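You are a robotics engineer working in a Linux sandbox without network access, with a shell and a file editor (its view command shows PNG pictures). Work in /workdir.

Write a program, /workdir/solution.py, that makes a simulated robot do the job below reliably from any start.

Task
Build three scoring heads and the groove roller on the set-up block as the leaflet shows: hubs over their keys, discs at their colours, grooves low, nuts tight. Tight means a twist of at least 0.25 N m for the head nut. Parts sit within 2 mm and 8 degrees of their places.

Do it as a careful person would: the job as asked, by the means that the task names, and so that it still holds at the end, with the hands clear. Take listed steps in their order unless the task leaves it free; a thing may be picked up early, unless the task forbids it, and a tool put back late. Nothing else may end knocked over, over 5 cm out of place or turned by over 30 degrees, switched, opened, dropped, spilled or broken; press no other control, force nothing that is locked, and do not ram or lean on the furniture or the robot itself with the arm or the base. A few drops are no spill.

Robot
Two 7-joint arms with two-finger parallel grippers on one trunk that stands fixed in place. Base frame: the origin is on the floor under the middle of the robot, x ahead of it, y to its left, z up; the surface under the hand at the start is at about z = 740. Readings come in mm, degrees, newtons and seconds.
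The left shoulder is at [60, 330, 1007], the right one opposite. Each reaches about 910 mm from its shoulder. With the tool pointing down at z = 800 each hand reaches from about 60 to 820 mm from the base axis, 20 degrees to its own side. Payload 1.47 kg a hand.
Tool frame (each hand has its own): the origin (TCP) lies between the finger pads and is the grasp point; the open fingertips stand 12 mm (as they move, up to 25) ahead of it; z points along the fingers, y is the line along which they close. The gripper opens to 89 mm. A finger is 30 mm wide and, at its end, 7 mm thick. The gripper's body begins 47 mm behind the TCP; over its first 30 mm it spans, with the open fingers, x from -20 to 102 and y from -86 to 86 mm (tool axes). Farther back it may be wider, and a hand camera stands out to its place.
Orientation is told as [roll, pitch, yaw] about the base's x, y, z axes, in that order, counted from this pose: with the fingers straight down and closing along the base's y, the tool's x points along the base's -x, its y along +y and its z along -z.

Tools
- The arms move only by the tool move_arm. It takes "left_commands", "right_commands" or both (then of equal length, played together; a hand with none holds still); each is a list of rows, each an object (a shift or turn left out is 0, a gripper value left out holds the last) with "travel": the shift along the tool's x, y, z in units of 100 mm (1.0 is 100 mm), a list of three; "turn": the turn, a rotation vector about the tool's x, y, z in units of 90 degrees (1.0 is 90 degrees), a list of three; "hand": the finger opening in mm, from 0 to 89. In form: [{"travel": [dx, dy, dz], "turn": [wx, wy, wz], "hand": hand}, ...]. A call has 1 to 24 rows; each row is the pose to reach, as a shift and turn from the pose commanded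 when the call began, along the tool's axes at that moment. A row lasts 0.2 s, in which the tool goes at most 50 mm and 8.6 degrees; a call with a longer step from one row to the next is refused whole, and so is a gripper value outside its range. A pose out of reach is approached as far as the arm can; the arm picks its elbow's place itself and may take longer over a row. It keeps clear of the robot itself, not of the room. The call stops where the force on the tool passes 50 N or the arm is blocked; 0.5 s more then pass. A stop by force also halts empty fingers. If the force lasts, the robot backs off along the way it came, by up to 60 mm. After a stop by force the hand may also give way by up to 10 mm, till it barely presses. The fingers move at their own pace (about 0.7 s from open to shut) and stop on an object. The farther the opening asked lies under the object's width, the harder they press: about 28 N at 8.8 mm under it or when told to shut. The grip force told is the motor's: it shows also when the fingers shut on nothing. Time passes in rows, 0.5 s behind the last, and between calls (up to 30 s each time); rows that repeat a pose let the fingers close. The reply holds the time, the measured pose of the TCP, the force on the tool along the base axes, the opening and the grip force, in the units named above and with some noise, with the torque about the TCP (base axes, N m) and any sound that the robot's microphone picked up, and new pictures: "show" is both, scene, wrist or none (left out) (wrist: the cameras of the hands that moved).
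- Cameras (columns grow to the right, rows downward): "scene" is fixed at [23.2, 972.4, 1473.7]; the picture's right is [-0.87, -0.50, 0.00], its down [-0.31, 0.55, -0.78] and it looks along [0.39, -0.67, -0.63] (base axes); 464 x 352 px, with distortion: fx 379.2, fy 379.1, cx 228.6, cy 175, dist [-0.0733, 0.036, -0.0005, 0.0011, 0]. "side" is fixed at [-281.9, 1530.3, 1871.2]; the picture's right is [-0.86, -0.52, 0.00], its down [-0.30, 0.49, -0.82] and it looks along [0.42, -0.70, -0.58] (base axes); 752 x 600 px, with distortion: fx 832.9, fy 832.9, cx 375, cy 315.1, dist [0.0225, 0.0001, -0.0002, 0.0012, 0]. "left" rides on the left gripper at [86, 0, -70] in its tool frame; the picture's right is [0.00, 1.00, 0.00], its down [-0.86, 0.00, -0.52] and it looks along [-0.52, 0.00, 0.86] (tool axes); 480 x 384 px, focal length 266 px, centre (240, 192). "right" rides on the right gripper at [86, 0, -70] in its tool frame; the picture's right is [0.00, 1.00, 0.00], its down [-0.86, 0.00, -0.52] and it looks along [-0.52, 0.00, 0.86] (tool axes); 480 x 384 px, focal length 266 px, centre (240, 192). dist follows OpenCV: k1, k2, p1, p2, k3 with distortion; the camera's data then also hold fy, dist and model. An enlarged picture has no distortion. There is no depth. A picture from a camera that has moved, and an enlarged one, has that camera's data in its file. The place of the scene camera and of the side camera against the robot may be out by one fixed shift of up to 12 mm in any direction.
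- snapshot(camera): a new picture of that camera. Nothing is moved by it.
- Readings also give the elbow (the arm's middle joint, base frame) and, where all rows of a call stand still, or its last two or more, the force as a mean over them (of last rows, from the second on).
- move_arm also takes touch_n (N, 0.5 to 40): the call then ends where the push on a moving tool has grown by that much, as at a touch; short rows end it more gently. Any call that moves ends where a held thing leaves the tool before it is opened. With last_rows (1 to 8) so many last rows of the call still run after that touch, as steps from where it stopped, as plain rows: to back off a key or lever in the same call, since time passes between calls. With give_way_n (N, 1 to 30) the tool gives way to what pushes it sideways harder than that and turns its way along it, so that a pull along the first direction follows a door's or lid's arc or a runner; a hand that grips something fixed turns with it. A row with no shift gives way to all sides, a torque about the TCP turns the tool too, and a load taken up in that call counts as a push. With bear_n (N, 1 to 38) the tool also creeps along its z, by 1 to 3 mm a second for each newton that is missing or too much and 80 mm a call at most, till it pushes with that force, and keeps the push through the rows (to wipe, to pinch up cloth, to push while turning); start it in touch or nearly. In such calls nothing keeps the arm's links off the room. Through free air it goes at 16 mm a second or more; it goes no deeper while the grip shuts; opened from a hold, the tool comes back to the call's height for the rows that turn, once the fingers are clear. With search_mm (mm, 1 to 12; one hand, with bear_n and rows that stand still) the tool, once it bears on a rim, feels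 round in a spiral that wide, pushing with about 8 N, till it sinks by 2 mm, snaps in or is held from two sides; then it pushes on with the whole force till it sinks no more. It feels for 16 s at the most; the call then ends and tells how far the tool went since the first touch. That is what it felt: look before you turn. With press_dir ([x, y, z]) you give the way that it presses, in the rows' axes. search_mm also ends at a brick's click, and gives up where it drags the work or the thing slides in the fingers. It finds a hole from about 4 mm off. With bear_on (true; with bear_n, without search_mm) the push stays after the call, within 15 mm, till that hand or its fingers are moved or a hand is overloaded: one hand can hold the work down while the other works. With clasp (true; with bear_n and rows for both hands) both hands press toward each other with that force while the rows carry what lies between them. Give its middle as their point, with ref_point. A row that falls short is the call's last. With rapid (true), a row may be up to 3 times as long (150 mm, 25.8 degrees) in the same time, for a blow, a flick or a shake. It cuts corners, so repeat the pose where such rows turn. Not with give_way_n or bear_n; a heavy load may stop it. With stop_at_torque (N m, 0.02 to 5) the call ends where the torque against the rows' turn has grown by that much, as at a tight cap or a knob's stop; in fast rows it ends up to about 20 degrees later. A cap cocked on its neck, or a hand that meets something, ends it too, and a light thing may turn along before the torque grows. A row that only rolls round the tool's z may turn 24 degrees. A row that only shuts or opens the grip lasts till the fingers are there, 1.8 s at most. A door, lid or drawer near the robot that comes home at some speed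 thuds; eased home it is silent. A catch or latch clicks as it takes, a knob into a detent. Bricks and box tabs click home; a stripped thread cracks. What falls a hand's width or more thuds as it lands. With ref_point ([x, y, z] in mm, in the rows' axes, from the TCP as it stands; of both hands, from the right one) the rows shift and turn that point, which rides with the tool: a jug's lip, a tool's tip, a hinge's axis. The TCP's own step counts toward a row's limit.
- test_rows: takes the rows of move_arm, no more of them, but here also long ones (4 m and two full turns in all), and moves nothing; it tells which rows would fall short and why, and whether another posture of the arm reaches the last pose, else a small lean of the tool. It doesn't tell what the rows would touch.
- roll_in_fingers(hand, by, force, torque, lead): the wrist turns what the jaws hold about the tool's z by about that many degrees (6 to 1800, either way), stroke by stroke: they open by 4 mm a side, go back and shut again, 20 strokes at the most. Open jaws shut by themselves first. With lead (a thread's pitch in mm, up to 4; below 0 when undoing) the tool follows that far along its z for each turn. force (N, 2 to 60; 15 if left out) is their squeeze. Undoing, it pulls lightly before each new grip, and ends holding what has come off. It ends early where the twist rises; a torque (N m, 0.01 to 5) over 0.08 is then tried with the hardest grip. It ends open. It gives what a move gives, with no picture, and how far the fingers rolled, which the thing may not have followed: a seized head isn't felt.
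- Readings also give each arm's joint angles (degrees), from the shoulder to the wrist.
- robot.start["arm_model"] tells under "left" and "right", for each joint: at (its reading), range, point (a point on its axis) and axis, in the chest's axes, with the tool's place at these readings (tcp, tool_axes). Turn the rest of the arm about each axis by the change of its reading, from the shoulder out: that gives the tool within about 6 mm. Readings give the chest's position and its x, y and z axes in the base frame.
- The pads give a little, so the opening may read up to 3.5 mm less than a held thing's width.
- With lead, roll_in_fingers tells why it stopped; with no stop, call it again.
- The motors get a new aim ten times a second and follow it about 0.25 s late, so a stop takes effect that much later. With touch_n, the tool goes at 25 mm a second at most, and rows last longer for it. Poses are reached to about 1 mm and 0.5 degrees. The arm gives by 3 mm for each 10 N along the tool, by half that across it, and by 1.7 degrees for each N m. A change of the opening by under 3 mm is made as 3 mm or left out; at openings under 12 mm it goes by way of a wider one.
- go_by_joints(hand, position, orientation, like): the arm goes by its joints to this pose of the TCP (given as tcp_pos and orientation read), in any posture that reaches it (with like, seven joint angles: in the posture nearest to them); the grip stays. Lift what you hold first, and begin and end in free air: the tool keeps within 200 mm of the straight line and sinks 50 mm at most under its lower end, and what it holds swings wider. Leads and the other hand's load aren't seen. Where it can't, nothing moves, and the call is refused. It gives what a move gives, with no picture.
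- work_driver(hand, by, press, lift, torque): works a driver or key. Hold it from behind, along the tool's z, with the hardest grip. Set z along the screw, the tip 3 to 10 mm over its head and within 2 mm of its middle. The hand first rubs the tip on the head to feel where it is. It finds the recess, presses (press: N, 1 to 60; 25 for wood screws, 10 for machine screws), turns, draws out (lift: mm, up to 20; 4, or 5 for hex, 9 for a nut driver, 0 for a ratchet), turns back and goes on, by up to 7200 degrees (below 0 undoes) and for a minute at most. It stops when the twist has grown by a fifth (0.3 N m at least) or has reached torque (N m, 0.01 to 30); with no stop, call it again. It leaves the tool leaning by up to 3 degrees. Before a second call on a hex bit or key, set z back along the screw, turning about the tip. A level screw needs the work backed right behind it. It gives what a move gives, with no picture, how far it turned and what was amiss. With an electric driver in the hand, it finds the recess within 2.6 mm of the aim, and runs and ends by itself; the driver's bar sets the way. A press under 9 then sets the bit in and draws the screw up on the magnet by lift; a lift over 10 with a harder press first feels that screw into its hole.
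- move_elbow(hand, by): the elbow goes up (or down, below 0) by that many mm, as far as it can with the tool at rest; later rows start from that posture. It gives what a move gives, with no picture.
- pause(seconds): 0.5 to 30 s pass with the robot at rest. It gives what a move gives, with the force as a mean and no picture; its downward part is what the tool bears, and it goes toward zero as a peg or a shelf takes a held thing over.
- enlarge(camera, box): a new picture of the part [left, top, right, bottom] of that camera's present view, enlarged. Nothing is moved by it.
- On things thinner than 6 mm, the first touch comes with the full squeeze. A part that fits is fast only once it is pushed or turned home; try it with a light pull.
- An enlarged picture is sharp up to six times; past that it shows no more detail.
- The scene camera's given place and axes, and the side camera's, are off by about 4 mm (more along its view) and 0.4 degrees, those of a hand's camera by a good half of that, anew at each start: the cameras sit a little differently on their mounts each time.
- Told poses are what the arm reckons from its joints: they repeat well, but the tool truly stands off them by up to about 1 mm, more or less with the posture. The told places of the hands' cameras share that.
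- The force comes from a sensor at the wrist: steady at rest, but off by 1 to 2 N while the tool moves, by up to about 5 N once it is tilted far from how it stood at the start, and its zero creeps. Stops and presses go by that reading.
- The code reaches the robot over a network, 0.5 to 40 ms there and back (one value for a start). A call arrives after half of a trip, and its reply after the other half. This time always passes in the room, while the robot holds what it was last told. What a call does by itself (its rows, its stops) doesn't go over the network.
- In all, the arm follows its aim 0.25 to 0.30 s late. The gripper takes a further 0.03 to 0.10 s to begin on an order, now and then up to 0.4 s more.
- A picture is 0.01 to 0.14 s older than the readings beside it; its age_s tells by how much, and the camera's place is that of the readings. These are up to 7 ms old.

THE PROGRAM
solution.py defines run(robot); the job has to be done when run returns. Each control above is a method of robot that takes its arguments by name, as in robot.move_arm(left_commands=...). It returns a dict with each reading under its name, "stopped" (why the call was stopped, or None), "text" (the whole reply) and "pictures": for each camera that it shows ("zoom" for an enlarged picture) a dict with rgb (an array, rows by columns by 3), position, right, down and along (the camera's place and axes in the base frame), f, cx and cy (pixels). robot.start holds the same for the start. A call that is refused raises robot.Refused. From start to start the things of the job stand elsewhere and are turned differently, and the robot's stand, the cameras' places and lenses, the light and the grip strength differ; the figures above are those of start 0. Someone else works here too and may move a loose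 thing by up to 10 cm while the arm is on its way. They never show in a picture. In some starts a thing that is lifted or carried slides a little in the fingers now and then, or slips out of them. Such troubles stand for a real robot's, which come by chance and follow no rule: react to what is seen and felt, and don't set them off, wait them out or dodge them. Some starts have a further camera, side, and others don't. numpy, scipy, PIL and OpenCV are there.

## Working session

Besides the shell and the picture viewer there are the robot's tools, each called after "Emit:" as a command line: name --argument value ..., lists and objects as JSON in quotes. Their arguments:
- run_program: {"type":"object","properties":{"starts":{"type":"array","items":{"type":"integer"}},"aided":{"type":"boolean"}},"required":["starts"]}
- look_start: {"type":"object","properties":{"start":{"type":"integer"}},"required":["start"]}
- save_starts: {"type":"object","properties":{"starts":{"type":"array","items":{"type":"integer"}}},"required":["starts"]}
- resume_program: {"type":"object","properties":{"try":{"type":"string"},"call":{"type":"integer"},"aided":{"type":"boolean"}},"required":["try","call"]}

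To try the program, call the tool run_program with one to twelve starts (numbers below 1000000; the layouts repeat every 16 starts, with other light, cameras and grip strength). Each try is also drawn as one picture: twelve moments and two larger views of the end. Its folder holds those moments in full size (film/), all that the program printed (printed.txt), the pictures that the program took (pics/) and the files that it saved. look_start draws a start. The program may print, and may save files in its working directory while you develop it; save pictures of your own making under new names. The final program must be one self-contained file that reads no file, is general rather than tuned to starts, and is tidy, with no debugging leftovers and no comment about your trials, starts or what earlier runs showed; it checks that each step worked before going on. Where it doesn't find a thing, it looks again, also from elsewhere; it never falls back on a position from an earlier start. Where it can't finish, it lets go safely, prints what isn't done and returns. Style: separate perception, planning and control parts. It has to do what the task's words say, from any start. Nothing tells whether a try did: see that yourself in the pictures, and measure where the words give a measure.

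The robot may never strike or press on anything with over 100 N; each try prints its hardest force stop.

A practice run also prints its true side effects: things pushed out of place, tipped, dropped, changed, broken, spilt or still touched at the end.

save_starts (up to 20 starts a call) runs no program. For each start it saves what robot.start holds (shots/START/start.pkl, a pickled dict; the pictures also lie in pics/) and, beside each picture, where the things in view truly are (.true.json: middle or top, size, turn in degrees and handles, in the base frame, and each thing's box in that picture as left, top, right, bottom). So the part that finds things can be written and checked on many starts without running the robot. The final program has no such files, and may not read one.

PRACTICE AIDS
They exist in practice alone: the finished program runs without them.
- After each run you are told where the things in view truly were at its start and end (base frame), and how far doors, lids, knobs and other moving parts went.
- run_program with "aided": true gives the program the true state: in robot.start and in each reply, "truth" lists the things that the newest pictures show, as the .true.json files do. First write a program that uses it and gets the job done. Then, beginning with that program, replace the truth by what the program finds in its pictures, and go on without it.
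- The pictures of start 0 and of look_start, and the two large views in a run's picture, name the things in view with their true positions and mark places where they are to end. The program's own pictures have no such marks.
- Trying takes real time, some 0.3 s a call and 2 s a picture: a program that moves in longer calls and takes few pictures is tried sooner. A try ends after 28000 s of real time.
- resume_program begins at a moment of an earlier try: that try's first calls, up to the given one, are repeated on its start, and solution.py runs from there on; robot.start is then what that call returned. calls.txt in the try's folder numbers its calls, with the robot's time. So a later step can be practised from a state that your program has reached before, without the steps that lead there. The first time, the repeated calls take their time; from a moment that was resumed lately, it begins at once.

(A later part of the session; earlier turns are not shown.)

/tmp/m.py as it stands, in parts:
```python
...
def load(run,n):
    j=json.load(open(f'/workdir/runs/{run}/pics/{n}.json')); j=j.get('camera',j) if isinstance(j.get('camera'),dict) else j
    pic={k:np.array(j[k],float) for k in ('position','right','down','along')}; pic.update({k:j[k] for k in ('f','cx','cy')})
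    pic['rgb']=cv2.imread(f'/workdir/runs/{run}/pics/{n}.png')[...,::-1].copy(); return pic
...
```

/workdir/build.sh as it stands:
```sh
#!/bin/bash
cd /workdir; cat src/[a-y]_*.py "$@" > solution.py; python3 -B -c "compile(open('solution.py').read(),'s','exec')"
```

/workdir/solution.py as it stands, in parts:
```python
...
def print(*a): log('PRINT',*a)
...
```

Emit:
run_program --starts '[407,422,301,311,410,412]' --aided true

```text
start 407: the program ran to its end; ended at 1513 s after 727 calls; force stops 0; side effects: none; picture: runs/039_start407/film.png
truly, at the start (base frame, mm): head hub middle [461.0, -114.0, 754.0], turned 137.0 degrees; head washer middle [524.0, 475.0, 759.0], turned -95.0 degrees; yellow head disc middle [710.0, 359.0, 758.0], turned -95.0 degrees; head washer middle [515.0, 377.0, 759.0], turned -95.0 degrees; head hub middle [465.0, -202.0, 754.0], turned -143.0 degrees; head washer middle [506.0, 280.0, 759.0], turned -95.0 degrees; red head disc middle [701.0, 261.0, 758.0], turned -25.0 degrees; head washer middle [622.0, 466.0, 759.0], turned -95.0 degrees; head hub middle [489.0, -336.0, 754.0], turned -145.0 degrees; head washer middle [612.0, 368.0, 759.0], turned -95.0 degrees; blue head disc middle [719.0, 456.0, 758.0], turned 45.0 degrees; head washer middle [603.0, 270.0, 759.0], turned -95.0 degrees; bearing sleeve middle [489.0, 12.0, 773.0], turned 137.0 degrees; groove roller middle [699.0, -197.0, 760.0], turned 74.0 degrees; end collar middle [893.0, -242.0, 746.0], turned 68.0 degrees; head nut middle [607.0, -156.0, 761.0], turned -90.0 degrees
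truly, at the end (base frame, mm): head hub middle [597.0, 164.0, 768.0], turned -91.0 degrees; head washer middle [597.0, -24.0, 771.0], turned -154.0 degrees; yellow head disc middle [597.0, 164.0, 768.0], turned -122.0 degrees; head washer middle [597.0, 164.0, 771.0], turned -123.0 degrees; head hub middle [597.0, 70.0, 768.0], turned -93.0 degrees; head washer middle [597.0, 70.0, 765.0], turned -118.0 degrees; red head disc middle [597.0, 70.0, 768.0], turned -51.0 degrees; head washer middle [597.0, 70.0, 771.0], turned -133.0 degrees; head hub middle [597.0, -24.0, 768.0], turned -92.0 degrees; head washer middle [597.0, -24.0, 765.0], turned -168.0 degrees; blue head disc middle [597.0, -24.0, 768.0], turned -5.0 degrees; head washer middle [597.0, 164.0, 765.0], turned -110.0 degrees; bearing sleeve middle [691.0, 23.0, 787.0], turned 141.0 degrees; groove roller middle [691.0, 23.0, 787.0], turned 70.0 degrees; end collar middle [691.0, 23.0, 813.0], turned 34.0 degrees; head nut middle [597.0, 164.0, 777.0], turned -98.0 degrees

start 422: the program ran to its end; ended at 1198 s after 555 calls; force stops 0; side effects: none; picture: runs/039_start422/film.png
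truly, at the start (base frame, mm): head hub middle [425.0, -28.0, 754.0], turned 31.0 degrees; head washer middle [400.0, 487.0, 759.0], turned -83.0 degrees; yellow head disc middle [606.0, 414.0, 758.0], turned -83.0 degrees; head washer middle [412.0, 390.0, 759.0], turned -83.0 degrees; head hub middle [417.0, -131.0, 754.0], turned -103.0 degrees; head washer middle [424.0, 292.0, 759.0], turned -83.0 degrees; red head disc middle [618.0, 317.0, 758.0], turned -13.0 degrees; head washer middle [497.0, 499.0, 759.0], turned -83.0 degrees; head hub middle [441.0, -215.0, 754.0], turned 8.0 degrees; head washer middle [509.0, 402.0, 759.0], turned -83.0 degrees; blue head disc middle [594.0, 511.0, 758.0], turned 57.0 degrees; head washer middle [521.0, 304.0, 759.0], turned -83.0 degrees; bearing sleeve middle [816.0, -127.0, 773.0], turned -43.0 degrees; groove roller middle [637.0, -193.0, 760.0], turned -115.0 degrees; end collar middle [611.0, -70.0, 746.0], turned -37.0 degrees; head nut middle [531.0, -92.0, 761.0], turned -91.0 degrees
truly, at the end (base frame, mm): head hub middle [547.0, 214.0, 768.0], turned -93.0 degrees; head washer middle [547.0, 26.0, 771.0], turned -142.0 degrees; yellow head disc middle [547.0, 214.0, 768.0], turned -108.0 degrees; head washer middle [547.0, 214.0, 771.0], turned -108.0 degrees; head hub middle [547.0, 120.0, 768.0], turned -93.0 degrees; head washer middle [547.0, 120.0, 765.0], turned -101.0 degrees; red head disc middle [547.0, 120.0, 768.0], turned -36.0 degrees; head washer middle [547.0, 120.0, 771.0], turned -129.0 degrees; head hub middle [547.0, 26.0, 768.0], turned -93.0 degrees; head washer middle [547.0, 26.0, 765.0], turned -166.0 degrees; blue head disc middle [547.0, 26.0, 768.0], turned 4.0 degrees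; head washer middle [547.0, 214.0, 765.0], turned -97.0 degrees; bearing sleeve middle [641.0, 73.0, 787.0], turned -42.0 degrees; groove roller middle [641.0, 72.0, 787.0], turned -112.0 degrees; end collar middle [641.0, 73.0, 813.0], turned -35.0 degrees; head nut middle [547.0, 214.0, 777.0], turned -106.0 degrees

start 301: the program ran to its end; ended at 1306 s after 616 calls; force stops 0; side effects: none; picture: runs/039_start301/film.png
truly, at the start (base frame, mm): head hub middle [521.0, 22.0, 754.0], turned -11.0 degrees; head washer middle [511.0, 616.0, 759.0], turned -91.0 degrees; yellow head disc middle [705.0, 515.0, 758.0], turned -91.0 degrees; head washer middle [509.0, 518.0, 759.0], turned -91.0 degrees; head hub middle [520.0, -110.0, 754.0], turned -157.0 degrees; head washer middle [508.0, 420.0, 759.0], turned -91.0 degrees; red head disc middle [704.0, 417.0, 758.0], turned -21.0 degrees; head washer middle [609.0, 614.0, 759.0], turned -91.0 degrees; head hub middle [520.0, -236.0, 754.0], turned -178.0 degrees; head washer middle [607.0, 516.0, 759.0], turned -91.0 degrees; blue head disc middle [707.0, 613.0, 758.0], turned 49.0 degrees; head washer middle [606.0, 418.0, 759.0], turned -91.0 degrees; bearing sleeve middle [531.0, 253.0, 773.0], turned 39.0 degrees; groove roller middle [751.0, -61.0, 760.0], turned -28.0 degrees; end collar middle [872.0, -192.0, 746.0], turned -63.0 degrees; head nut middle [657.0, -6.0, 761.0], turned -95.0 degrees
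truly, at the end (base frame, mm): head hub middle [647.0, 314.0, 768.0], turned -93.0 degrees; head washer middle [647.0, 126.0, 771.0], turned -147.0 degrees; yellow head disc middle [647.0, 313.0, 768.0], turned -113.0 degrees; head washer middle [647.0, 314.0, 771.0], turned -120.0 degrees; head hub middle [647.0, 220.0, 768.0], turned -93.0 degrees; head washer middle [647.0, 220.0, 765.0], turned -116.0 degrees; red head disc middle [647.0, 220.0, 768.0], turned -42.0 degrees; head washer middle [647.0, 220.0, 771.0], turned -133.0 degrees; head hub middle [647.0, 126.0, 768.0], turned -92.0 degrees; head washer middle [647.0, 126.0, 765.0], turned -132.0 degrees; blue head disc middle [647.0, 126.0, 768.0], turned 1.0 degrees; head washer middle [647.0, 314.0, 765.0], turned -108.0 degrees; bearing sleeve middle [741.0, 173.0, 787.0], turned 36.0 degrees; groove roller middle [741.0, 173.0, 787.0], turned -26.0 degrees; end collar middle [741.0, 172.0, 813.0], turned -177.0 degrees; head nut middle [647.0, 314.0, 777.0], turned -111.0 degrees

start 311: the program ran to its end; ended at 1447 s after 696 calls; force stops 0; side effects: none; picture: runs/039_start311/film.png
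truly, at the start (base frame, mm): head hub middle [461.0, -114.0, 754.0], turned 137.0 degrees; head washer middle [524.0, 475.0, 759.0], turned -95.0 degrees; yellow head disc middle [710.0, 359.0, 758.0], turned -95.0 degrees; head washer middle [515.0, 377.0, 759.0], turned -95.0 degrees; head hub middle [464.0, -202.0, 754.0], turned -143.0 degrees; head washer middle [506.0, 280.0, 759.0], turned -95.0 degrees; red head disc middle [701.0, 261.0, 758.0], turned -25.0 degrees; head washer middle [622.0, 465.0, 759.0], turned -95.0 degrees; head hub middle [489.0, -336.0, 754.0], turned -145.0 degrees; head washer middle [612.0, 368.0, 759.0], turned -95.0 degrees; blue head disc middle [719.0, 456.0, 758.0], turned 45.0 degrees; head washer middle [603.0, 270.0, 759.0], turned -95.0 degrees; bearing sleeve middle [489.0, 12.0, 773.0], turned 137.0 degrees; groove roller middle [699.0, -197.0, 760.0], turned 74.0 degrees; end collar middle [893.0, -242.0, 746.0], turned 68.0 degrees; head nut middle [607.0, -156.0, 761.0], turned -90.0 degrees
truly, at the end (base frame, mm): head hub middle [597.0, 164.0, 768.0], turned -92.0 degrees; head washer middle [597.0, -24.0, 771.0], turned -150.0 degrees; yellow head disc middle [597.0, 164.0, 768.0], turned -120.0 degrees; head washer middle [597.0, 164.0, 771.0], turned -123.0 degrees; head hub middle [597.0, 70.0, 768.0], turned -92.0 degrees; head washer middle [597.0, 70.0, 765.0], turned -115.0 degrees; red head disc middle [597.0, 70.0, 768.0], turned -46.0 degrees; head washer middle [597.0, 70.0, 771.0], turned -137.0 degrees; head hub middle [597.0, -24.0, 768.0], turned -93.0 degrees; head washer middle [597.0, -24.0, 765.0], turned -139.0 degrees; blue head disc middle [597.0, -24.0, 768.0], turned -4.0 degrees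; head washer middle [597.0, 164.0, 765.0], turned -111.0 degrees; bearing sleeve middle [691.0, 23.0, 787.0], turned 137.0 degrees; groove roller middle [691.0, 23.0, 787.0], turned 70.0 degrees; end collar middle [691.0, 23.0, 813.0], turned 34.0 degrees; head nut middle [597.0, 164.0, 777.0], turned -100.0 degrees

start 410: the program ran to its end; ended at 1317 s after 624 calls; force stops 0; side effects: none; picture: runs/039_start410/film.png
truly, at the start (base frame, mm): head hub middle [486.0, -88.0, 754.0], turned -148.0 degrees; head washer middle [481.0, 439.0, 759.0], turned -81.0 degrees; yellow head disc middle [690.0, 373.0, 758.0], turned -81.0 degrees; head washer middle [496.0, 342.0, 759.0], turned -81.0 degrees; head hub middle [470.0, -225.0, 754.0], turned 145.0 degrees; head washer middle [512.0, 245.0, 759.0], turned -81.0 degrees; red head disc middle [705.0, 276.0, 758.0], turned -11.0 degrees; head washer middle [578.0, 454.0, 759.0], turned -81.0 degrees; head hub middle [499.0, -321.0, 754.0], turned -169.0 degrees; head washer middle [593.0, 358.0, 759.0], turned -81.0 degrees; blue head disc middle [674.0, 470.0, 758.0], turned 59.0 degrees; head washer middle [609.0, 261.0, 759.0], turned -81.0 degrees; bearing sleeve middle [582.0, -378.0, 773.0], turned -166.0 degrees; groove roller middle [719.0, -195.0, 760.0], turned -83.0 degrees; end collar middle [834.0, -344.0, 746.0], turned 9.0 degrees; head nut middle [585.0, -120.0, 761.0], turned -90.0 degrees
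truly, at the end (base frame, mm): head hub middle [597.0, 164.0, 768.0], turned -92.0 degrees; head washer middle [597.0, -24.0, 771.0], turned -134.0 degrees; yellow head disc middle [597.0, 164.0, 768.0], turned -108.0 degrees; head washer middle [597.0, -24.0, 765.0], turned -120.0 degrees; head hub middle [597.0, 70.0, 768.0], turned -93.0 degrees; head washer middle [597.0, 70.0, 765.0], turned -102.0 degrees; red head disc middle [597.0, 70.0, 768.0], turned -38.0 degrees; head washer middle [597.0, 69.0, 771.0], turned -120.0 degrees; head hub middle [597.0, -24.0, 768.0], turned -93.0 degrees; head washer middle [597.0, 164.0, 771.0], turned -106.0 degrees; blue head disc middle [597.0, -24.0, 768.0], turned 7.0 degrees; head washer middle [597.0, 164.0, 765.0], turned -93.0 degrees; bearing sleeve middle [691.0, 23.0, 787.0], turned -164.0 degrees; groove roller middle [691.0, 23.0, 787.0], turned -84.0 degrees; end collar middle [691.0, 22.0, 813.0], turned 4.0 degrees; head nut middle [597.0, 164.0, 777.0], turned -102.0 degrees

start 412: the program ran to its end; ended at 1290 s after 599 calls; force stops 0; side effects: none; picture: runs/039_start412/film.png
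truly, at the start (base frame, mm): head hub middle [408.0, -71.0, 754.0], turned 35.0 degrees; head washer middle [413.0, 489.0, 759.0], turned -92.0 degrees; yellow head disc middle [606.0, 384.0, 758.0], turned -92.0 degrees; head washer middle [410.0, 391.0, 759.0], turned -92.0 degrees; head hub middle [431.0, -227.0, 754.0], turned -60.0 degrees; head washer middle [406.0, 293.0, 759.0], turned -92.0 degrees; red head disc middle [602.0, 286.0, 758.0], turned -22.0 degrees; head washer middle [511.0, 485.0, 759.0], turned -92.0 degrees; head hub middle [433.0, -358.0, 754.0], turned -88.0 degrees; head washer middle [508.0, 387.0, 759.0], turned -92.0 degrees; blue head disc middle [609.0, 481.0, 758.0], turned 48.0 degrees; head washer middle [504.0, 289.0, 759.0], turned -92.0 degrees; bearing sleeve middle [671.0, -399.0, 773.0], turned 160.0 degrees; groove roller middle [640.0, -164.0, 760.0], turned -85.0 degrees; end collar middle [806.0, -221.0, 746.0], turned -62.0 degrees; head nut middle [546.0, -175.0, 761.0], turned -100.0 degrees
truly, at the end (base frame, mm): head hub middle [547.0, 164.0, 768.0], turned -91.0 degrees; head washer middle [546.0, -24.0, 771.0], turned -159.0 degrees; yellow head disc middle [547.0, 164.0, 768.0], turned -122.0 degrees; head washer middle [547.0, 164.0, 771.0], turned -125.0 degrees; head hub middle [547.0, 70.0, 768.0], turned -93.0 degrees; head washer middle [548.0, 70.0, 765.0], turned -117.0 degrees; red head disc middle [547.0, 70.0, 768.0], turned -49.0 degrees; head washer middle [547.0, 70.0, 771.0], turned -142.0 degrees; head hub middle [547.0, -24.0, 768.0], turned -93.0 degrees; head washer middle [547.0, -24.0, 765.0], turned -142.0 degrees; blue head disc middle [546.0, -24.0, 768.0], turned -9.0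 degrees; head washer middle [547.0, 164.0, 765.0], turned -111.0 degrees; bearing sleeve middle [641.0, 23.0, 787.0], turned 155.0 degrees; groove roller middle [641.0, 23.0, 787.0], turned -77.0 degrees; end collar middle [641.0, 23.0, 813.0], turned -66.0 degrees; head nut middle [547.0, 164.0, 777.0], turned -110.0 degrees
```

```bash
cd /workdir && for r in runs/039*; do echo == $r; grep -n -E "UNTWIST|  after|ROUTEFAIL|PRINT" $r/log.txt | cut -c1-170 | head -30; done
python3 - <<'E'
import pickle,glob,numpy as np
for r in sorted(glob.glob('runs/039*')):
    d=pickle.load(open(r+'/moves.pkl','rb'))
    for side in ('left','right'):
        J=np.array([m['j1'] for m in d['moves'] if m['side']==side])
        if len(J): print(r,side,len(J),'j1',np.round([J[:,0].min(),J[:,0].max()]),'j2',np.round([J[:,1].min(),J[:,1].max()]),'j3',np.round([J[:,2].min(),J[:,2].max()]),(np.abs(J[:,2])>70).sum())
E
./build.sh; cp solution.py dev/final_040.py; awk 'length>120' solution.py; python3 -m pyflakes solution.py 2>&1 | head; grep -n -i -E "debug|truth|aided|open\(|pickle|trial|start 0|TODO" solution.py; wc solution.py
```

```text
== runs/039_start301
2:   3    7.4 UNTWIST left [598.8 295.9 959.1 0.1 0.0 46.5] [132.2 -24.7 -119.1 100.1 -23.0 69.0 -114.1]
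3:   4   10.6   after [598.7 296.3 958.6 0.2 0.1 46.5] [3.3 13.9 0.3 100.9 -0.1 65.4 -129.8]
583: 539 1167.1  PRINT Roller for the tall peg: the roller is not where it should be
669: 615 1301.8 PRINT All parts are fitted.
== runs/039_start311
261: 247  358.6  PRINT Washer for the blue peg: the washer is not where it should be
431: 413  615.5    UNTWIST right [493.7 -8.2 959.2 -0.2 0.2 -273.4] [-96.9 -21.4 126.1 100.4 18.3 67.6 117.4]
432: 414  618.9      after [493.8 -7.7 959.0 0.0 0.1 -273.6] [36.0 13.8 0.7 100.9 -0.3 65.3 130.5]
747: 695 1442.5 PRINT All parts are fitted.
== runs/039_start407
82:  84  109.1  PRINT Hub for the yellow peg: stopped in row 20 (left hand): the held thing left the tool; the commanded pose is now the measured one
131: 129  183.8  PRINT Hub for the red peg: the hub is not where it should be
197: 187  299.2  PRINT Hub for the blue peg: stopped in row 15 (right hand): the held thing left the tool; the commanded pose is now the measured one
299: 271  426.0  PRINT Washer for the blue peg: stopped in row 6 (left hand): the held thing left the tool; the commanded pose is now the measured one
542: 500  898.5    UNTWIST right [493.5 -7.5 960.2 0.0 0.1 -273.3] [-93.6 -23.5 121.5 100.1 21.2 68.6 115.4]
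543: 501  901.8      after [493.4 -7.4 960.1 0.0 0.2 -273.4] [36.1 13.9 0.7 100.7 -0.4 65.6 130.3]
797: 726 1509.1 PRINT All parts are fitted.
== runs/039_start410
352: 311  447.8  PRINT Washer for the red peg: stopped in row 14 (left hand): the held thing left the tool; the commanded pose is now the measured one
708: 623 1312.8 PRINT All parts are fitted.
== runs/039_start412
98: 100  130.2  PRINT Hub for the red peg: the hub is not where it should be
653: 598 1286.0 PRINT All parts are fitted.
== runs/039_start422
209: 177  243.8  PRINT Washer for the blue peg: stopped in row 7 (left hand): the held thing left the tool; the commanded pose is now the measured one
635: 554 1194.0 PRINT All parts are fitted.
runs/039_start301 left 187 j1 [-43. 132.] j2 [-25.  63.] j3 [-119.   42.] 1
runs/039_start301 right 41 j1 [-10.  75.] j2 [-69.  73.] j3 [-61.  19.] 0
runs/039_start311 left 202 j1 [-50.  64.] j2 [-28.  63.] j3 [-42.  46.] 0
runs/039_start311 right 59 j1 [-97. 111.] j2 [-50.  80.] j3 [-153.  126.] 3
runs/039_start407 left 212 j1 [-50.  56.] j2 [-28.  62.] j3 [-40.  62.] 0
runs/039_start407 right 58 j1 [-94. 112.] j2 [-41.  71.] j3 [-154.  122.] 3
runs/039_start410 left 174 j1 [-43.  65.] j2 [-23.  62.] j3 [-26.  39.] 0
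runs/039_start410 right 51 j1 [-29.  88.] j2 [-70.  68.] j3 [-61.  17.] 0
runs/039_start412 left 174 j1 [-30.  64.] j2 [-22.  72.] j3 [-38.  39.] 0
runs/039_start412 right 45 j1 [-28.  32.] j2 [-34.  65.] j3 [-50.  12.] 0
runs/039_start422 left 165 j1 [-27.  57.] j2 [-22.  59.] j3 [-37.  37.] 0
runs/039_start422 right 32 j1 [-47.  56.] j2 [-57.  68.] j3 [-62.  45.] 0
python3.13: No module named pyflakes
 1761 10258 88401 solution.py
```

Emit:
run_program --starts '[500,501,502,503,504,505,506,507,508,509,510,511]'

```text
start 500: the program ran to its end; ended at 1302 s after 605 calls; force stops 0; side effects: none; picture: runs/040_start500/film.png
truly, at the start (base frame, mm): head hub middle [467.0, 21.0, 754.0], turned -35.0 degrees; head washer middle [471.0, 532.0, 759.0], turned -92.0 degrees; yellow head disc middle [662.0, 426.0, 758.0], turned -92.0 degrees; head washer middle [467.0, 434.0, 759.0], turned -92.0 degrees; head hub middle [470.0, -214.0, 754.0], turned 117.0 degrees; head washer middle [462.0, 336.0, 759.0], turned -92.0 degrees; red head disc middle [658.0, 328.0, 758.0], turned -22.0 degrees; head washer middle [569.0, 528.0, 759.0], turned -92.0 degrees; head hub middle [475.0, -316.0, 754.0], turned -175.0 degrees; head washer middle [564.0, 430.0, 759.0], turned -92.0 degrees; blue head disc middle [666.0, 524.0, 758.0], turned 48.0 degrees; head washer middle [560.0, 332.0, 759.0], turned -92.0 degrees; bearing sleeve middle [672.0, -71.0, 773.0], turned -93.0 degrees; groove roller middle [692.0, -181.0, 760.0], turned -103.0 degrees; end collar middle [816.0, -168.0, 746.0], turned -140.0 degrees; head nut middle [595.0, -92.0, 761.0], turned -90.0 degrees
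truly, at the end (base frame, mm): head hub middle [597.0, 214.0, 768.0], turned -92.0 degrees; head washer middle [597.0, 26.0, 771.0], turned -150.0 degrees; yellow head disc middle [597.0, 214.0, 768.0], turned -118.0 degrees; head washer middle [597.0, 214.0, 771.0], turned -122.0 degrees; head hub middle [597.0, 120.0, 768.0], turned -93.0 degrees; head washer middle [597.0, 120.0, 765.0], turned -116.0 degrees; red head disc middle [597.0, 119.0, 768.0], turned -44.0 degrees; head washer middle [597.0, 120.0, 771.0], turned -138.0 degrees; head hub middle [597.0, 26.0, 768.0], turned -91.0 degrees; head washer middle [597.0, 25.0, 765.0], turned -135.0 degrees; blue head disc middle [597.0, 26.0, 768.0], turned -1.0 degrees; head washer middle [597.0, 214.0, 765.0], turned -103.0 degrees; bearing sleeve middle [691.0, 73.0, 787.0], turned -91.0 degrees; groove roller middle [691.0, 73.0, 787.0], turned -110.0 degrees; end collar middle [691.0, 73.0, 813.0], turned -94.0 degrees; head nut middle [597.0, 214.0, 777.0], turned -77.0 degrees
Hub for the red peg: the hub is not where it should be
All parts are fitted.

start 501: the program ran to its end; ended at 1290 s after 615 calls; force stops 0; side effects: none; picture: runs/040_start501/film.png
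truly, at the start (base frame, mm): head hub middle [513.0, 6.0, 754.0], turned -31.0 degrees; head washer middle [524.0, 554.0, 759.0], turned -83.0 degrees; yellow head disc middle [730.0, 479.0, 758.0], turned -83.0 degrees; head washer middle [535.0, 456.0, 759.0], turned -83.0 degrees; head hub middle [530.0, -157.0, 754.0], turned -171.0 degrees; head washer middle [546.0, 359.0, 759.0], turned -83.0 degrees; red head disc middle [741.0, 381.0, 758.0], turned -13.0 degrees; head washer middle [621.0, 565.0, 759.0], turned -83.0 degrees; head hub middle [477.0, -244.0, 754.0], turned 146.0 degrees; head washer middle [633.0, 468.0, 759.0], turned -83.0 degrees; blue head disc middle [719.0, 576.0, 758.0], turned 57.0 degrees; head washer middle [644.0, 370.0, 759.0], turned -83.0 degrees; bearing sleeve middle [538.0, 206.0, 773.0], turned -69.0 degrees; groove roller middle [763.0, -97.0, 760.0], turned -123.0 degrees; end collar middle [721.0, -300.0, 746.0], turned -85.0 degrees; head nut middle [617.0, -52.0, 761.0], turned -78.0 degrees
truly, at the end (base frame, mm): head hub middle [647.0, 264.0, 768.0], turned -93.0 degrees; head washer middle [647.0, 76.0, 771.0], turned -138.0 degrees; yellow head disc middle [647.0, 264.0, 768.0], turned -110.0 degrees; head washer middle [647.0, 264.0, 771.0], turned -113.0 degrees; head hub middle [647.0, 170.0, 768.0], turned -92.0 degrees; head washer middle [647.0, 170.0, 765.0], turned -107.0 degrees; red head disc middle [647.0, 170.0, 768.0], turned -39.0 degrees; head washer middle [647.0, 170.0, 771.0], turned -127.0 degrees; head hub middle [647.0, 76.0, 768.0], turned -93.0 degrees; head washer middle [647.0, 76.0, 765.0], turned -124.0 degrees; blue head disc middle [647.0, 76.0, 768.0], turned 8.0 degrees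; head washer middle [647.0, 264.0, 765.0], turned -100.0 degrees; bearing sleeve middle [741.0, 123.0, 787.0], turned -72.0 degrees; groove roller middle [741.0, 122.0, 787.0], turned -120.0 degrees; end collar middle [741.0, 122.0, 813.0], turned -86.0 degrees; head nut middle [647.0, 264.0, 777.0], turned -95.0 degrees
All parts are fitted.

start 502: the program ran to its end; ended at 1190 s after 552 calls; force stops 0; side effects: none; picture: runs/040_start502/film.png
truly, at the start (base frame, mm): head hub middle [425.0, -28.0, 754.0], turned 31.0 degrees; head washer middle [400.0, 487.0, 759.0], turned -83.0 degrees; yellow head disc middle [606.0, 414.0, 758.0], turned -83.0 degrees; head washer middle [412.0, 389.0, 759.0], turned -83.0 degrees; head hub middle [417.0, -131.0, 754.0], turned -103.0 degrees; head washer middle [424.0, 292.0, 759.0], turned -83.0 degrees; red head disc middle [618.0, 316.0, 758.0], turned -13.0 degrees; head washer middle [497.0, 499.0, 759.0], turned -83.0 degrees; head hub middle [441.0, -215.0, 754.0], turned 8.0 degrees; head washer middle [509.0, 402.0, 759.0], turned -83.0 degrees; blue head disc middle [594.0, 511.0, 758.0], turned 57.0 degrees; head washer middle [521.0, 304.0, 759.0], turned -83.0 degrees; bearing sleeve middle [816.0, -127.0, 773.0], turned -43.0 degrees; groove roller middle [637.0, -193.0, 760.0], turned -115.0 degrees; end collar middle [611.0, -71.0, 746.0], turned -37.0 degrees; head nut middle [531.0, -92.0, 761.0], turned -91.0 degrees
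truly, at the end (base frame, mm): head hub middle [547.0, 214.0, 768.0], turned -93.0 degrees; head washer middle [547.0, 26.0, 771.0], turned -139.0 degrees; yellow head disc middle [547.0, 214.0, 768.0], turned -109.0 degrees; head washer middle [547.0, 214.0, 771.0], turned -110.0 degrees; head hub middle [547.0, 120.0, 768.0], turned -93.0 degrees; head washer middle [547.0, 119.0, 765.0], turned -103.0 degrees; red head disc middle [547.0, 119.0, 768.0], turned -40.0 degrees; head washer middle [547.0, 119.0, 771.0], turned -132.0 degrees; head hub middle [547.0, 26.0, 768.0], turned -92.0 degrees; head washer middle [547.0, 26.0, 765.0], turned -125.0 degrees; blue head disc middle [547.0, 26.0, 768.0], turned 5.0 degrees; head washer middle [547.0, 213.0, 765.0], turned -99.0 degrees; bearing sleeve middle [641.0, 73.0, 787.0], turned -40.0 degrees; groove roller middle [640.0, 73.0, 787.0], turned -93.0 degrees; end collar middle [641.0, 73.0, 813.0], turned -34.0 degrees; head nut middle [547.0, 214.0, 777.0], turned -106.0 degrees
Hub for the red peg: the hub is not where it should be
All parts are fitted.

start 503: the program ran to its end; ended at 1493 s after 739 calls; force stops 0; side effects: none; picture: runs/040_start503/film.png
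truly, at the start (base frame, mm): head hub middle [461.0, -114.0, 754.0], turned 137.0 degrees; head washer middle [524.0, 475.0, 759.0], turned -95.0 degrees; yellow head disc middle [710.0, 359.0, 758.0], turned -95.0 degrees; head washer middle [515.0, 377.0, 759.0], turned -95.0 degrees; head hub middle [464.0, -202.0, 754.0], turned -143.0 degrees; head washer middle [506.0, 280.0, 759.0], turned -95.0 degrees; red head disc middle [701.0, 261.0, 758.0], turned -25.0 degrees; head washer middle [622.0, 465.0, 759.0], turned -95.0 degrees; head hub middle [489.0, -336.0, 754.0], turned -145.0 degrees; head washer middle [612.0, 368.0, 759.0], turned -95.0 degrees; blue head disc middle [719.0, 456.0, 758.0], turned 45.0 degrees; head washer middle [603.0, 270.0, 759.0], turned -95.0 degrees; bearing sleeve middle [489.0, 12.0, 773.0], turned 137.0 degrees; groove roller middle [699.0, -197.0, 760.0], turned 74.0 degrees; end collar middle [893.0, -242.0, 746.0], turned 68.0 degrees; head nut middle [607.0, -156.0, 761.0], turned -90.0 degrees
truly, at the end (base frame, mm): head hub middle [597.0, 164.0, 768.0], turned -94.0 degrees; head washer middle [597.0, -25.0, 771.0], turned -153.0 degrees; yellow head disc middle [597.0, 164.0, 768.0], turned -122.0 degrees; head washer middle [597.0, 164.0, 771.0], turned -126.0 degrees; head hub middle [597.0, 70.0, 768.0], turned -93.0 degrees; head washer middle [597.0, 70.0, 765.0], turned -118.0 degrees; red head disc middle [597.0, 70.0, 768.0], turned -51.0 degrees; head washer middle [597.0, 70.0, 771.0], turned -139.0 degrees; head hub middle [597.0, -24.0, 768.0], turned -93.0 degrees; head washer middle [597.0, -25.0, 765.0], turned -141.0 degrees; blue head disc middle [597.0, -25.0, 768.0], turned -6.0 degrees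; head washer middle [597.0, 164.0, 765.0], turned -113.0 degrees; bearing sleeve middle [691.0, 23.0, 787.0], turned 138.0 degrees; groove roller middle [691.0, 22.0, 787.0], turned 70.0 degrees; end collar middle [691.0, 22.0, 813.0], turned 109.0 degrees; head nut middle [597.0, 164.0, 777.0], turned -103.0 degrees
Hub for the red peg: the hub is not where it should be
Washer for the blue peg: stopped in row 1 (left hand): the held thing left the tool; the commanded pose is now the measured one
Nut for the blue peg: stopped in row 8 (left hand): the held thing left the tool; the commanded pose is now the measured one
Nut for the blue peg: stopped in row 6 (left hand): the held thing left the tool; the commanded pose is now the measured one
All parts are fitted.

start 504: the program ran to its end; ended at 1222 s after 574 calls; force stops 0; side effects: none; picture: runs/040_start504/film.png
truly, at the start (base frame, mm): head hub middle [505.0, 19.0, 754.0], turned 162.0 degrees; head washer middle [494.0, 624.0, 759.0], turned -89.0 degrees; yellow head disc middle [691.0, 528.0, 758.0], turned -89.0 degrees; head washer middle [495.0, 526.0, 759.0], turned -89.0 degrees; head hub middle [470.0, -85.0, 754.0], turned -63.0 degrees; head washer middle [497.0, 428.0, 759.0], turned -89.0 degrees; red head disc middle [693.0, 430.0, 758.0], turned -19.0 degrees; head washer middle [592.0, 625.0, 759.0], turned -89.0 degrees; head hub middle [483.0, -237.0, 754.0], turned -115.0 degrees; head washer middle [593.0, 527.0, 759.0], turned -89.0 degrees; blue head disc middle [690.0, 626.0, 758.0], turned 51.0 degrees; head washer middle [595.0, 429.0, 759.0], turned -89.0 degrees; bearing sleeve middle [797.0, -150.0, 773.0], turned -133.0 degrees; groove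 roller middle [733.0, -46.0, 760.0], turned -12.0 degrees; end collar middle [722.0, -138.0, 746.0], turned -168.0 degrees; head nut middle [617.0, 17.0, 761.0], turned -88.0 degrees
truly, at the end (base frame, mm): head hub middle [597.0, 314.0, 768.0], turned -93.0 degrees; head washer middle [597.0, 126.0, 771.0], turned -148.0 degrees; yellow head disc middle [597.0, 314.0, 768.0], turned -112.0 degrees; head washer middle [597.0, 314.0, 771.0], turned -120.0 degrees; head hub middle [597.0, 220.0, 768.0], turned -92.0 degrees; head washer middle [597.0, 220.0, 765.0], turned -118.0 degrees; red head disc middle [597.0, 220.0, 768.0], turned -44.0 degrees; head washer middle [597.0, 220.0, 771.0], turned -134.0 degrees; head hub middle [597.0, 126.0, 768.0], turned -92.0 degrees; head washer middle [597.0, 125.0, 765.0], turned -131.0 degrees; blue head disc middle [597.0, 126.0, 768.0], turned 0.0 degrees; head washer middle [597.0, 314.0, 765.0], turned -108.0 degrees; bearing sleeve middle [691.0, 173.0, 787.0], turned -138.0 degrees; groove roller middle [690.0, 173.0, 787.0], turned 4.0 degrees; end collar middle [691.0, 173.0, 813.0], turned -164.0 degrees; head nut middle [597.0, 314.0, 777.0], turned -103.0 degrees
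Hub for the red peg: stopped in row 4 (left hand): the held thing left the tool; the commanded pose is now the measured one
All parts are fitted.

start 505: the program ran to its end; ended at 1257 s after 593 calls; force stops 0; side effects: none; picture: runs/040_start505/film.png
truly, at the start (base frame, mm): head hub middle [474.0, 62.0, 754.0], turned 99.0 degrees; head washer middle [464.0, 569.0, 759.0], turned -85.0 degrees; yellow head disc middle [668.0, 487.0, 758.0], turned -85.0 degrees; head washer middle [472.0, 471.0, 759.0], turned -85.0 degrees; head hub middle [455.0, -60.0, 754.0], turned -176.0 degrees; head washer middle [480.0, 373.0, 759.0], turned -85.0 degrees; red head disc middle [675.0, 389.0, 758.0], turned -15.0 degrees; head washer middle [562.0, 577.0, 759.0], turned -85.0 degrees; head hub middle [502.0, -228.0, 754.0], turned 162.0 degrees; head washer middle [570.0, 479.0, 759.0], turned -85.0 degrees; blue head disc middle [660.0, 585.0, 758.0], turned 55.0 degrees; head washer middle [578.0, 381.0, 759.0], turned -85.0 degrees; bearing sleeve middle [698.0, -53.0, 773.0], turned 169.0 degrees; groove roller middle [798.0, -161.0, 760.0], turned 166.0 degrees; end collar middle [520.0, -88.0, 746.0], turned 177.0 degrees; head nut middle [610.0, -25.0, 761.0], turned -95.0 degrees
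truly, at the end (base frame, mm): head hub middle [597.0, 264.0, 768.0], turned -93.0 degrees; head washer middle [597.0, 75.0, 771.0], turned 147.0 degrees; yellow head disc middle [597.0, 264.0, 768.0], turned -112.0 degrees; head washer middle [597.0, 263.0, 771.0], turned -113.0 degrees; head hub middle [597.0, 170.0, 768.0], turned -93.0 degrees; head washer middle [597.0, 169.0, 765.0], turned -114.0 degrees; red head disc middle [597.0, 170.0, 768.0], turned -42.0 degrees; head washer middle [597.0, 169.0, 771.0], turned -134.0 degrees; head hub middle [597.0, 76.0, 768.0], turned -93.0 degrees; head washer middle [597.0, 75.0, 765.0], turned -132.0 degrees; blue head disc middle [597.0, 76.0, 768.0], turned 3.0 degrees; head washer middle [597.0, 263.0, 765.0], turned -100.0 degrees; bearing sleeve middle [691.0, 123.0, 787.0], turned 165.0 degrees; groove roller middle [691.0, 123.0, 787.0], turned 165.0 degrees; end collar middle [691.0, 122.0, 813.0], turned 156.0 degrees; head nut middle [597.0, 264.0, 777.0], turned -107.0 degrees
Hub for the red peg: the hub is not where it should be
Washer for the red peg: the washer is not where it should be
Washer for the blue peg: the washer is not in the left hand
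All parts are fitted.

start 506: the program ran to its end; ended at 1505 s after 716 calls; force stops 0; side effects: none; picture: runs/040_start506/film.png
truly, at the start (base frame, mm): head hub middle [486.0, -88.0, 754.0], turned -148.0 degrees; head washer middle [481.0, 439.0, 759.0], turned -81.0 degrees; yellow head disc middle [690.0, 373.0, 758.0], turned -81.0 degrees; head washer middle [496.0, 342.0, 759.0], turned -81.0 degrees; head hub middle [470.0, -225.0, 754.0], turned 145.0 degrees; head washer middle [512.0, 245.0, 759.0], turned -81.0 degrees; red head disc middle [705.0, 276.0, 758.0], turned -11.0 degrees; head washer middle [578.0, 454.0, 759.0], turned -81.0 degrees; head hub middle [499.0, -321.0, 754.0], turned -169.0 degrees; head washer middle [593.0, 358.0, 759.0], turned -81.0 degrees; blue head disc middle [674.0, 470.0, 758.0], turned 59.0 degrees; head washer middle [609.0, 261.0, 759.0], turned -81.0 degrees; bearing sleeve middle [582.0, -378.0, 773.0], turned -166.0 degrees; groove roller middle [719.0, -195.0, 760.0], turned -83.0 degrees; end collar middle [834.0, -344.0, 746.0], turned 9.0 degrees; head nut middle [585.0, -120.0, 761.0], turned -90.0 degrees
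truly, at the end (base frame, mm): head hub middle [597.0, 164.0, 768.0], turned -92.0 degrees; head washer middle [597.0, -24.0, 771.0], turned -131.0 degrees; yellow head disc middle [597.0, 164.0, 768.0], turned -106.0 degrees; head washer middle [597.0, -24.0, 765.0], turned -118.0 degrees; head hub middle [597.0, 70.0, 768.0], turned -93.0 degrees; head washer middle [597.0, 70.0, 765.0], turned -101.0 degrees; red head disc middle [597.0, 70.0, 768.0], turned -36.0 degrees; head washer middle [597.0, 70.0, 771.0], turned -119.0 degrees; head hub middle [597.0, -24.0, 768.0], turned -91.0 degrees; head washer middle [597.0, 164.0, 771.0], turned -169.0 degrees; blue head disc middle [597.0, -24.0, 768.0], turned 7.0 degrees; head washer middle [597.0, 164.0, 765.0], turned -13.0 degrees; bearing sleeve middle [691.0, 23.0, 787.0], turned -162.0 degrees; groove roller middle [690.0, 23.0, 787.0], turned -76.0 degrees; end collar middle [691.0, 23.0, 813.0], turned 4.0 degrees; head nut middle [597.0, 164.0, 777.0], turned -179.0 degrees
Washer for the yellow peg: stopped in row 5 (left hand): the held thing left the tool; the commanded pose is now the measured one
Washer for the yellow peg: the washer is not in the left hand
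Washer for the yellow peg: stopped in row 7 (left hand): the held thing left the tool; the commanded pose is now the measured one
Nut for the yellow peg: stopped in row 6 (left hand): the held thing left the tool; the commanded pose is now the measured one
Roller for the tall peg: stopped in row 18 (left hand): the held thing left the tool; the commanded pose is now the measured one
Roller for the tall peg: stopped in row 7 (left hand): the held thing left the tool; the commanded pose is now the measured one
All parts are fitted.

start 507: the program ran to its end; ended at 1061 s after 496 calls; force stops 0; side effects: none; picture: runs/040_start507/film.png
truly, at the start (base frame, mm): head hub middle [440.0, 221.0, 754.0], turned -18.0 degrees; head washer middle [414.0, 653.0, 759.0], turned -80.0 degrees; yellow head disc middle [624.0, 591.0, 758.0], turned -80.0 degrees; head washer middle [431.0, 556.0, 759.0], turned -80.0 degrees; head hub middle [409.0, 129.0, 754.0], turned 38.0 degrees; head washer middle [449.0, 460.0, 759.0], turned -80.0 degrees; red head disc middle [642.0, 494.0, 758.0], turned -10.0 degrees; head washer middle [510.0, 670.0, 759.0], turned -80.0 degrees; head hub middle [399.0, -177.0, 754.0], turned 65.0 degrees; head washer middle [528.0, 574.0, 759.0], turned -80.0 degrees; blue head disc middle [607.0, 687.0, 758.0], turned 60.0 degrees; head washer middle [545.0, 477.0, 759.0], turned -80.0 degrees; bearing sleeve middle [408.0, -60.0, 773.0], turned 154.0 degrees; groove roller middle [646.0, 54.0, 760.0], turned -95.0 degrees; end collar middle [746.0, -32.0, 746.0], turned 71.0 degrees; head nut middle [554.0, 40.0, 761.0], turned -86.0 degrees
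truly, at the end (base frame, mm): head hub middle [547.0, 364.0, 768.0], turned -92.0 degrees; head washer middle [547.0, 176.0, 771.0], turned -144.0 degrees; yellow head disc middle [547.0, 363.0, 768.0], turned -105.0 degrees; head washer middle [547.0, 364.0, 771.0], turned -112.0 degrees; head hub middle [547.0, 270.0, 768.0], turned -93.0 degrees; head washer middle [547.0, 270.0, 765.0], turned -112.0 degrees; red head disc middle [547.0, 270.0, 768.0], turned -34.0 degrees; head washer middle [547.0, 269.0, 771.0], turned -128.0 degrees; head hub middle [547.0, 176.0, 768.0], turned -92.0 degrees; head washer middle [547.0, 176.0, 765.0], turned -129.0 degrees; blue head disc middle [547.0, 176.0, 768.0], turned 4.0 degrees; head washer middle [547.0, 363.0, 765.0], turned -98.0 degrees; bearing sleeve middle [641.0, 223.0, 787.0], turned 152.0 degrees; groove roller middle [641.0, 222.0, 787.0], turned -95.0 degrees; end collar middle [641.0, 223.0, 813.0], turned 94.0 degrees; head nut middle [547.0, 364.0, 777.0], turned -100.0 degrees
All parts are fitted.

start 508: the program ran to its end; ended at 1293 s after 595 calls; force stops 0; side effects: none; picture: runs/040_start508/film.png
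truly, at the start (base frame, mm): head hub middle [408.0, -71.0, 754.0], turned 35.0 degrees; head washer middle [413.0, 489.0, 759.0], turned -92.0 degrees; yellow head disc middle [606.0, 384.0, 758.0], turned -92.0 degrees; head washer middle [410.0, 391.0, 759.0], turned -92.0 degrees; head hub middle [431.0, -227.0, 754.0], turned -60.0 degrees; head washer middle [406.0, 293.0, 759.0], turned -92.0 degrees; red head disc middle [602.0, 286.0, 758.0], turned -22.0 degrees; head washer middle [511.0, 485.0, 759.0], turned -92.0 degrees; head hub middle [433.0, -358.0, 754.0], turned -88.0 degrees; head washer middle [508.0, 387.0, 759.0], turned -92.0 degrees; blue head disc middle [609.0, 482.0, 758.0], turned 48.0 degrees; head washer middle [504.0, 289.0, 759.0], turned -92.0 degrees; bearing sleeve middle [671.0, -399.0, 773.0], turned 160.0 degrees; groove roller middle [640.0, -164.0, 760.0], turned -85.0 degrees; end collar middle [806.0, -221.0, 746.0], turned -62.0 degrees; head nut middle [546.0, -174.0, 761.0], turned -100.0 degrees
truly, at the end (base frame, mm): head hub middle [547.0, 164.0, 768.0], turned -92.0 degrees; head washer middle [547.0, -24.0, 771.0], turned -153.0 degrees; yellow head disc middle [547.0, 164.0, 768.0], turned -120.0 degrees; head washer middle [547.0, 164.0, 771.0], turned -125.0 degrees; head hub middle [547.0, 70.0, 768.0], turned -93.0 degrees; head washer middle [547.0, 70.0, 765.0], turned -121.0 degrees; red head disc middle [547.0, 70.0, 768.0], turned -51.0 degrees; head washer middle [547.0, 70.0, 771.0], turned -147.0 degrees; head hub middle [547.0, -24.0, 768.0], turned -91.0 degrees; head washer middle [547.0, -24.0, 765.0], turned -137.0 degrees; blue head disc middle [547.0, -24.0, 768.0], turned -4.0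 degrees; head washer middle [547.0, 164.0, 765.0], turned -110.0 degrees; bearing sleeve middle [641.0, 23.0, 787.0], turned 155.0 degrees; groove roller middle [641.0, 23.0, 787.0], turned -77.0 degrees; end collar middle [641.0, 23.0, 813.0], turned -66.0 degrees; head nut middle [547.0, 164.0, 777.0], turned -110.0 degrees
Hub for the blue peg: the hub is not where it should be
All parts are fitted.

start 509: the program ran to its end; ended at 1266 s after 590 calls; force stops 0; side effects: none; picture: runs/040_start509/film.png
truly, at the start (base frame, mm): head hub middle [521.0, 22.0, 754.0], turned -11.0 degrees; head washer middle [511.0, 616.0, 759.0], turned -91.0 degrees; yellow head disc middle [705.0, 515.0, 758.0], turned -91.0 degrees; head washer middle [509.0, 518.0, 759.0], turned -91.0 degrees; head hub middle [520.0, -110.0, 754.0], turned -157.0 degrees; head washer middle [508.0, 420.0, 759.0], turned -91.0 degrees; red head disc middle [704.0, 417.0, 758.0], turned -21.0 degrees; head washer middle [609.0, 614.0, 759.0], turned -91.0 degrees; head hub middle [520.0, -236.0, 754.0], turned -178.0 degrees; head washer middle [607.0, 516.0, 759.0], turned -91.0 degrees; blue head disc middle [707.0, 613.0, 758.0], turned 49.0 degrees; head washer middle [606.0, 418.0, 759.0], turned -91.0 degrees; bearing sleeve middle [531.0, 253.0, 773.0], turned 39.0 degrees; groove roller middle [751.0, -61.0, 760.0], turned -28.0 degrees; end collar middle [872.0, -192.0, 746.0], turned -63.0 degrees; head nut middle [657.0, -6.0, 761.0], turned -95.0 degrees
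truly, at the end (base frame, mm): head hub middle [647.0, 314.0, 768.0], turned -93.0 degrees; head washer middle [647.0, 125.0, 771.0], turned -151.0 degrees; yellow head disc middle [647.0, 314.0, 768.0], turned -112.0 degrees; head washer middle [647.0, 314.0, 771.0], turned -123.0 degrees; head hub middle [647.0, 220.0, 768.0], turned -93.0 degrees; head washer middle [647.0, 219.0, 765.0], turned -114.0 degrees; red head disc middle [647.0, 219.0, 768.0], turned -40.0 degrees; head washer middle [647.0, 220.0, 771.0], turned -130.0 degrees; head hub middle [647.0, 126.0, 768.0], turned -92.0 degrees; head washer middle [647.0, 125.0, 765.0], turned -138.0 degrees; blue head disc middle [647.0, 125.0, 768.0], turned 4.0 degrees; head washer middle [647.0, 314.0, 765.0], turned -107.0 degrees; bearing sleeve middle [741.0, 173.0, 787.0], turned 36.0 degrees; groove roller middle [741.0, 172.0, 787.0], turned -31.0 degrees; end collar middle [741.0, 172.0, 813.0], turned -62.0 degrees; head nut middle [647.0, 314.0, 777.0], turned -109.0 degrees
All parts are fitted.

start 510: the program ran to its end; ended at 1377 s after 649 calls; force stops 0; side effects: none; picture: runs/040_start510/film.png
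truly, at the start (base frame, mm): head hub middle [492.0, -92.0, 754.0], turned -123.0 degrees; head washer middle [502.0, 456.0, 759.0], turned -90.0 degrees; yellow head disc middle [698.0, 359.0, 758.0], turned -90.0 degrees; head washer middle [502.0, 358.0, 759.0], turned -90.0 degrees; head hub middle [485.0, -212.0, 754.0], turned -93.0 degrees; head washer middle [503.0, 260.0, 759.0], turned -90.0 degrees; red head disc middle [699.0, 261.0, 758.0], turned -20.0 degrees; head washer middle [600.0, 456.0, 759.0], turned -90.0 degrees; head hub middle [450.0, -342.0, 754.0], turned 83.0 degrees; head washer middle [600.0, 358.0, 759.0], turned -90.0 degrees; blue head disc middle [698.0, 457.0, 758.0], turned 50.0 degrees; head washer middle [601.0, 260.0, 759.0], turned -90.0 degrees; bearing sleeve middle [491.0, 126.0, 773.0], turned 16.0 degrees; groove roller middle [857.0, -228.0, 760.0], turned 158.0 degrees; end collar middle [715.0, -162.0, 746.0], turned 36.0 degrees; head nut middle [600.0, -151.0, 761.0], turned -85.0 degrees
truly, at the end (base frame, mm): head hub middle [597.0, 164.0, 768.0], turned -92.0 degrees; head washer middle [597.0, -24.0, 771.0], turned -140.0 degrees; yellow head disc middle [597.0, 163.0, 768.0], turned -113.0 degrees; head washer middle [597.0, 163.0, 771.0], turned -114.0 degrees; head hub middle [597.0, 70.0, 768.0], turned -93.0 degrees; head washer middle [597.0, 70.0, 765.0], turned -111.0 degrees; red head disc middle [597.0, 70.0, 768.0], turned -44.0 degrees; head washer middle [597.0, 69.0, 771.0], turned -133.0 degrees; head hub middle [597.0, -24.0, 768.0], turned -92.0 degrees; head washer middle [597.0, -24.0, 765.0], turned -128.0 degrees; blue head disc middle [597.0, -24.0, 768.0], turned 3.0 degrees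; head washer middle [597.0, 164.0, 765.0], turned -106.0 degrees; bearing sleeve middle [691.0, 23.0, 787.0], turned 14.0 degrees; groove roller middle [691.0, 22.0, 787.0], turned 110.0 degrees; end collar middle [691.0, 23.0, 813.0], turned -9.0 degrees; head nut middle [597.0, 164.0, 777.0], turned -95.0 degrees
Collar for the tall peg: the collar is not where it should be
All parts are fitted.

start 511: the program ran to its end; ended at 1315 s after 604 calls; force stops 0; side effects: none; picture: runs/040_start511/film.png
truly, at the start (base frame, mm): head hub middle [533.0, 25.0, 754.0], turned 105.0 degrees; head washer middle [527.0, 631.0, 759.0], turned -88.0 degrees; yellow head disc middle [726.0, 538.0, 758.0], turned -88.0 degrees; head washer middle [530.0, 533.0, 759.0], turned -88.0 degrees; head hub middle [545.0, -73.0, 754.0], turned -105.0 degrees; head washer middle [533.0, 435.0, 759.0], turned -88.0 degrees; red head disc middle [729.0, 440.0, 758.0], turned -18.0 degrees; head washer middle [625.0, 634.0, 759.0], turned -88.0 degrees; head hub middle [518.0, -231.0, 754.0], turned -92.0 degrees; head washer middle [628.0, 536.0, 759.0], turned -88.0 degrees; blue head disc middle [723.0, 636.0, 758.0], turned 52.0 degrees; head washer middle [631.0, 438.0, 759.0], turned -88.0 degrees; bearing sleeve middle [904.0, -154.0, 773.0], turned 131.0 degrees; groove roller middle [783.0, -56.0, 760.0], turned 2.0 degrees; end collar middle [731.0, -180.0, 746.0], turned -119.0 degrees; head nut middle [622.0, 28.0, 761.0], turned -87.0 degrees
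truly, at the end (base frame, mm): head hub middle [647.0, 314.0, 768.0], turned -92.0 degrees; head washer middle [647.0, 125.0, 771.0], turned -168.0 degrees; yellow head disc middle [647.0, 313.0, 768.0], turned -107.0 degrees; head washer middle [647.0, 314.0, 771.0], turned -115.0 degrees; head hub middle [647.0, 220.0, 768.0], turned -93.0 degrees; head washer middle [647.0, 220.0, 765.0], turned -117.0 degrees; red head disc middle [647.0, 220.0, 768.0], turned -43.0 degrees; head washer middle [647.0, 220.0, 771.0], turned -132.0 degrees; head hub middle [647.0, 126.0, 768.0], turned -91.0 degrees; head washer middle [647.0, 125.0, 765.0], turned -152.0 degrees; blue head disc middle [647.0, 126.0, 768.0], turned -13.0 degrees; head washer middle [647.0, 313.0, 765.0], turned -107.0 degrees; bearing sleeve middle [741.0, 173.0, 787.0], turned 117.0 degrees; groove roller middle [741.0, 173.0, 787.0], turned 20.0 degrees; end collar middle [741.0, 173.0, 813.0], turned -128.0 degrees; head nut middle [647.0, 314.0, 777.0], turned -97.0 degrees
Hub for the blue peg: the hub is not where it should be
Roller for the tall peg: stopped in row 8 (right hand): the held thing left the tool; the commanded pose is now the measured one
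Collar for the tall peg: stopped in row 11 (right hand): the held thing left the tool; the commanded pose is now the measured one
All parts are fitted.
```

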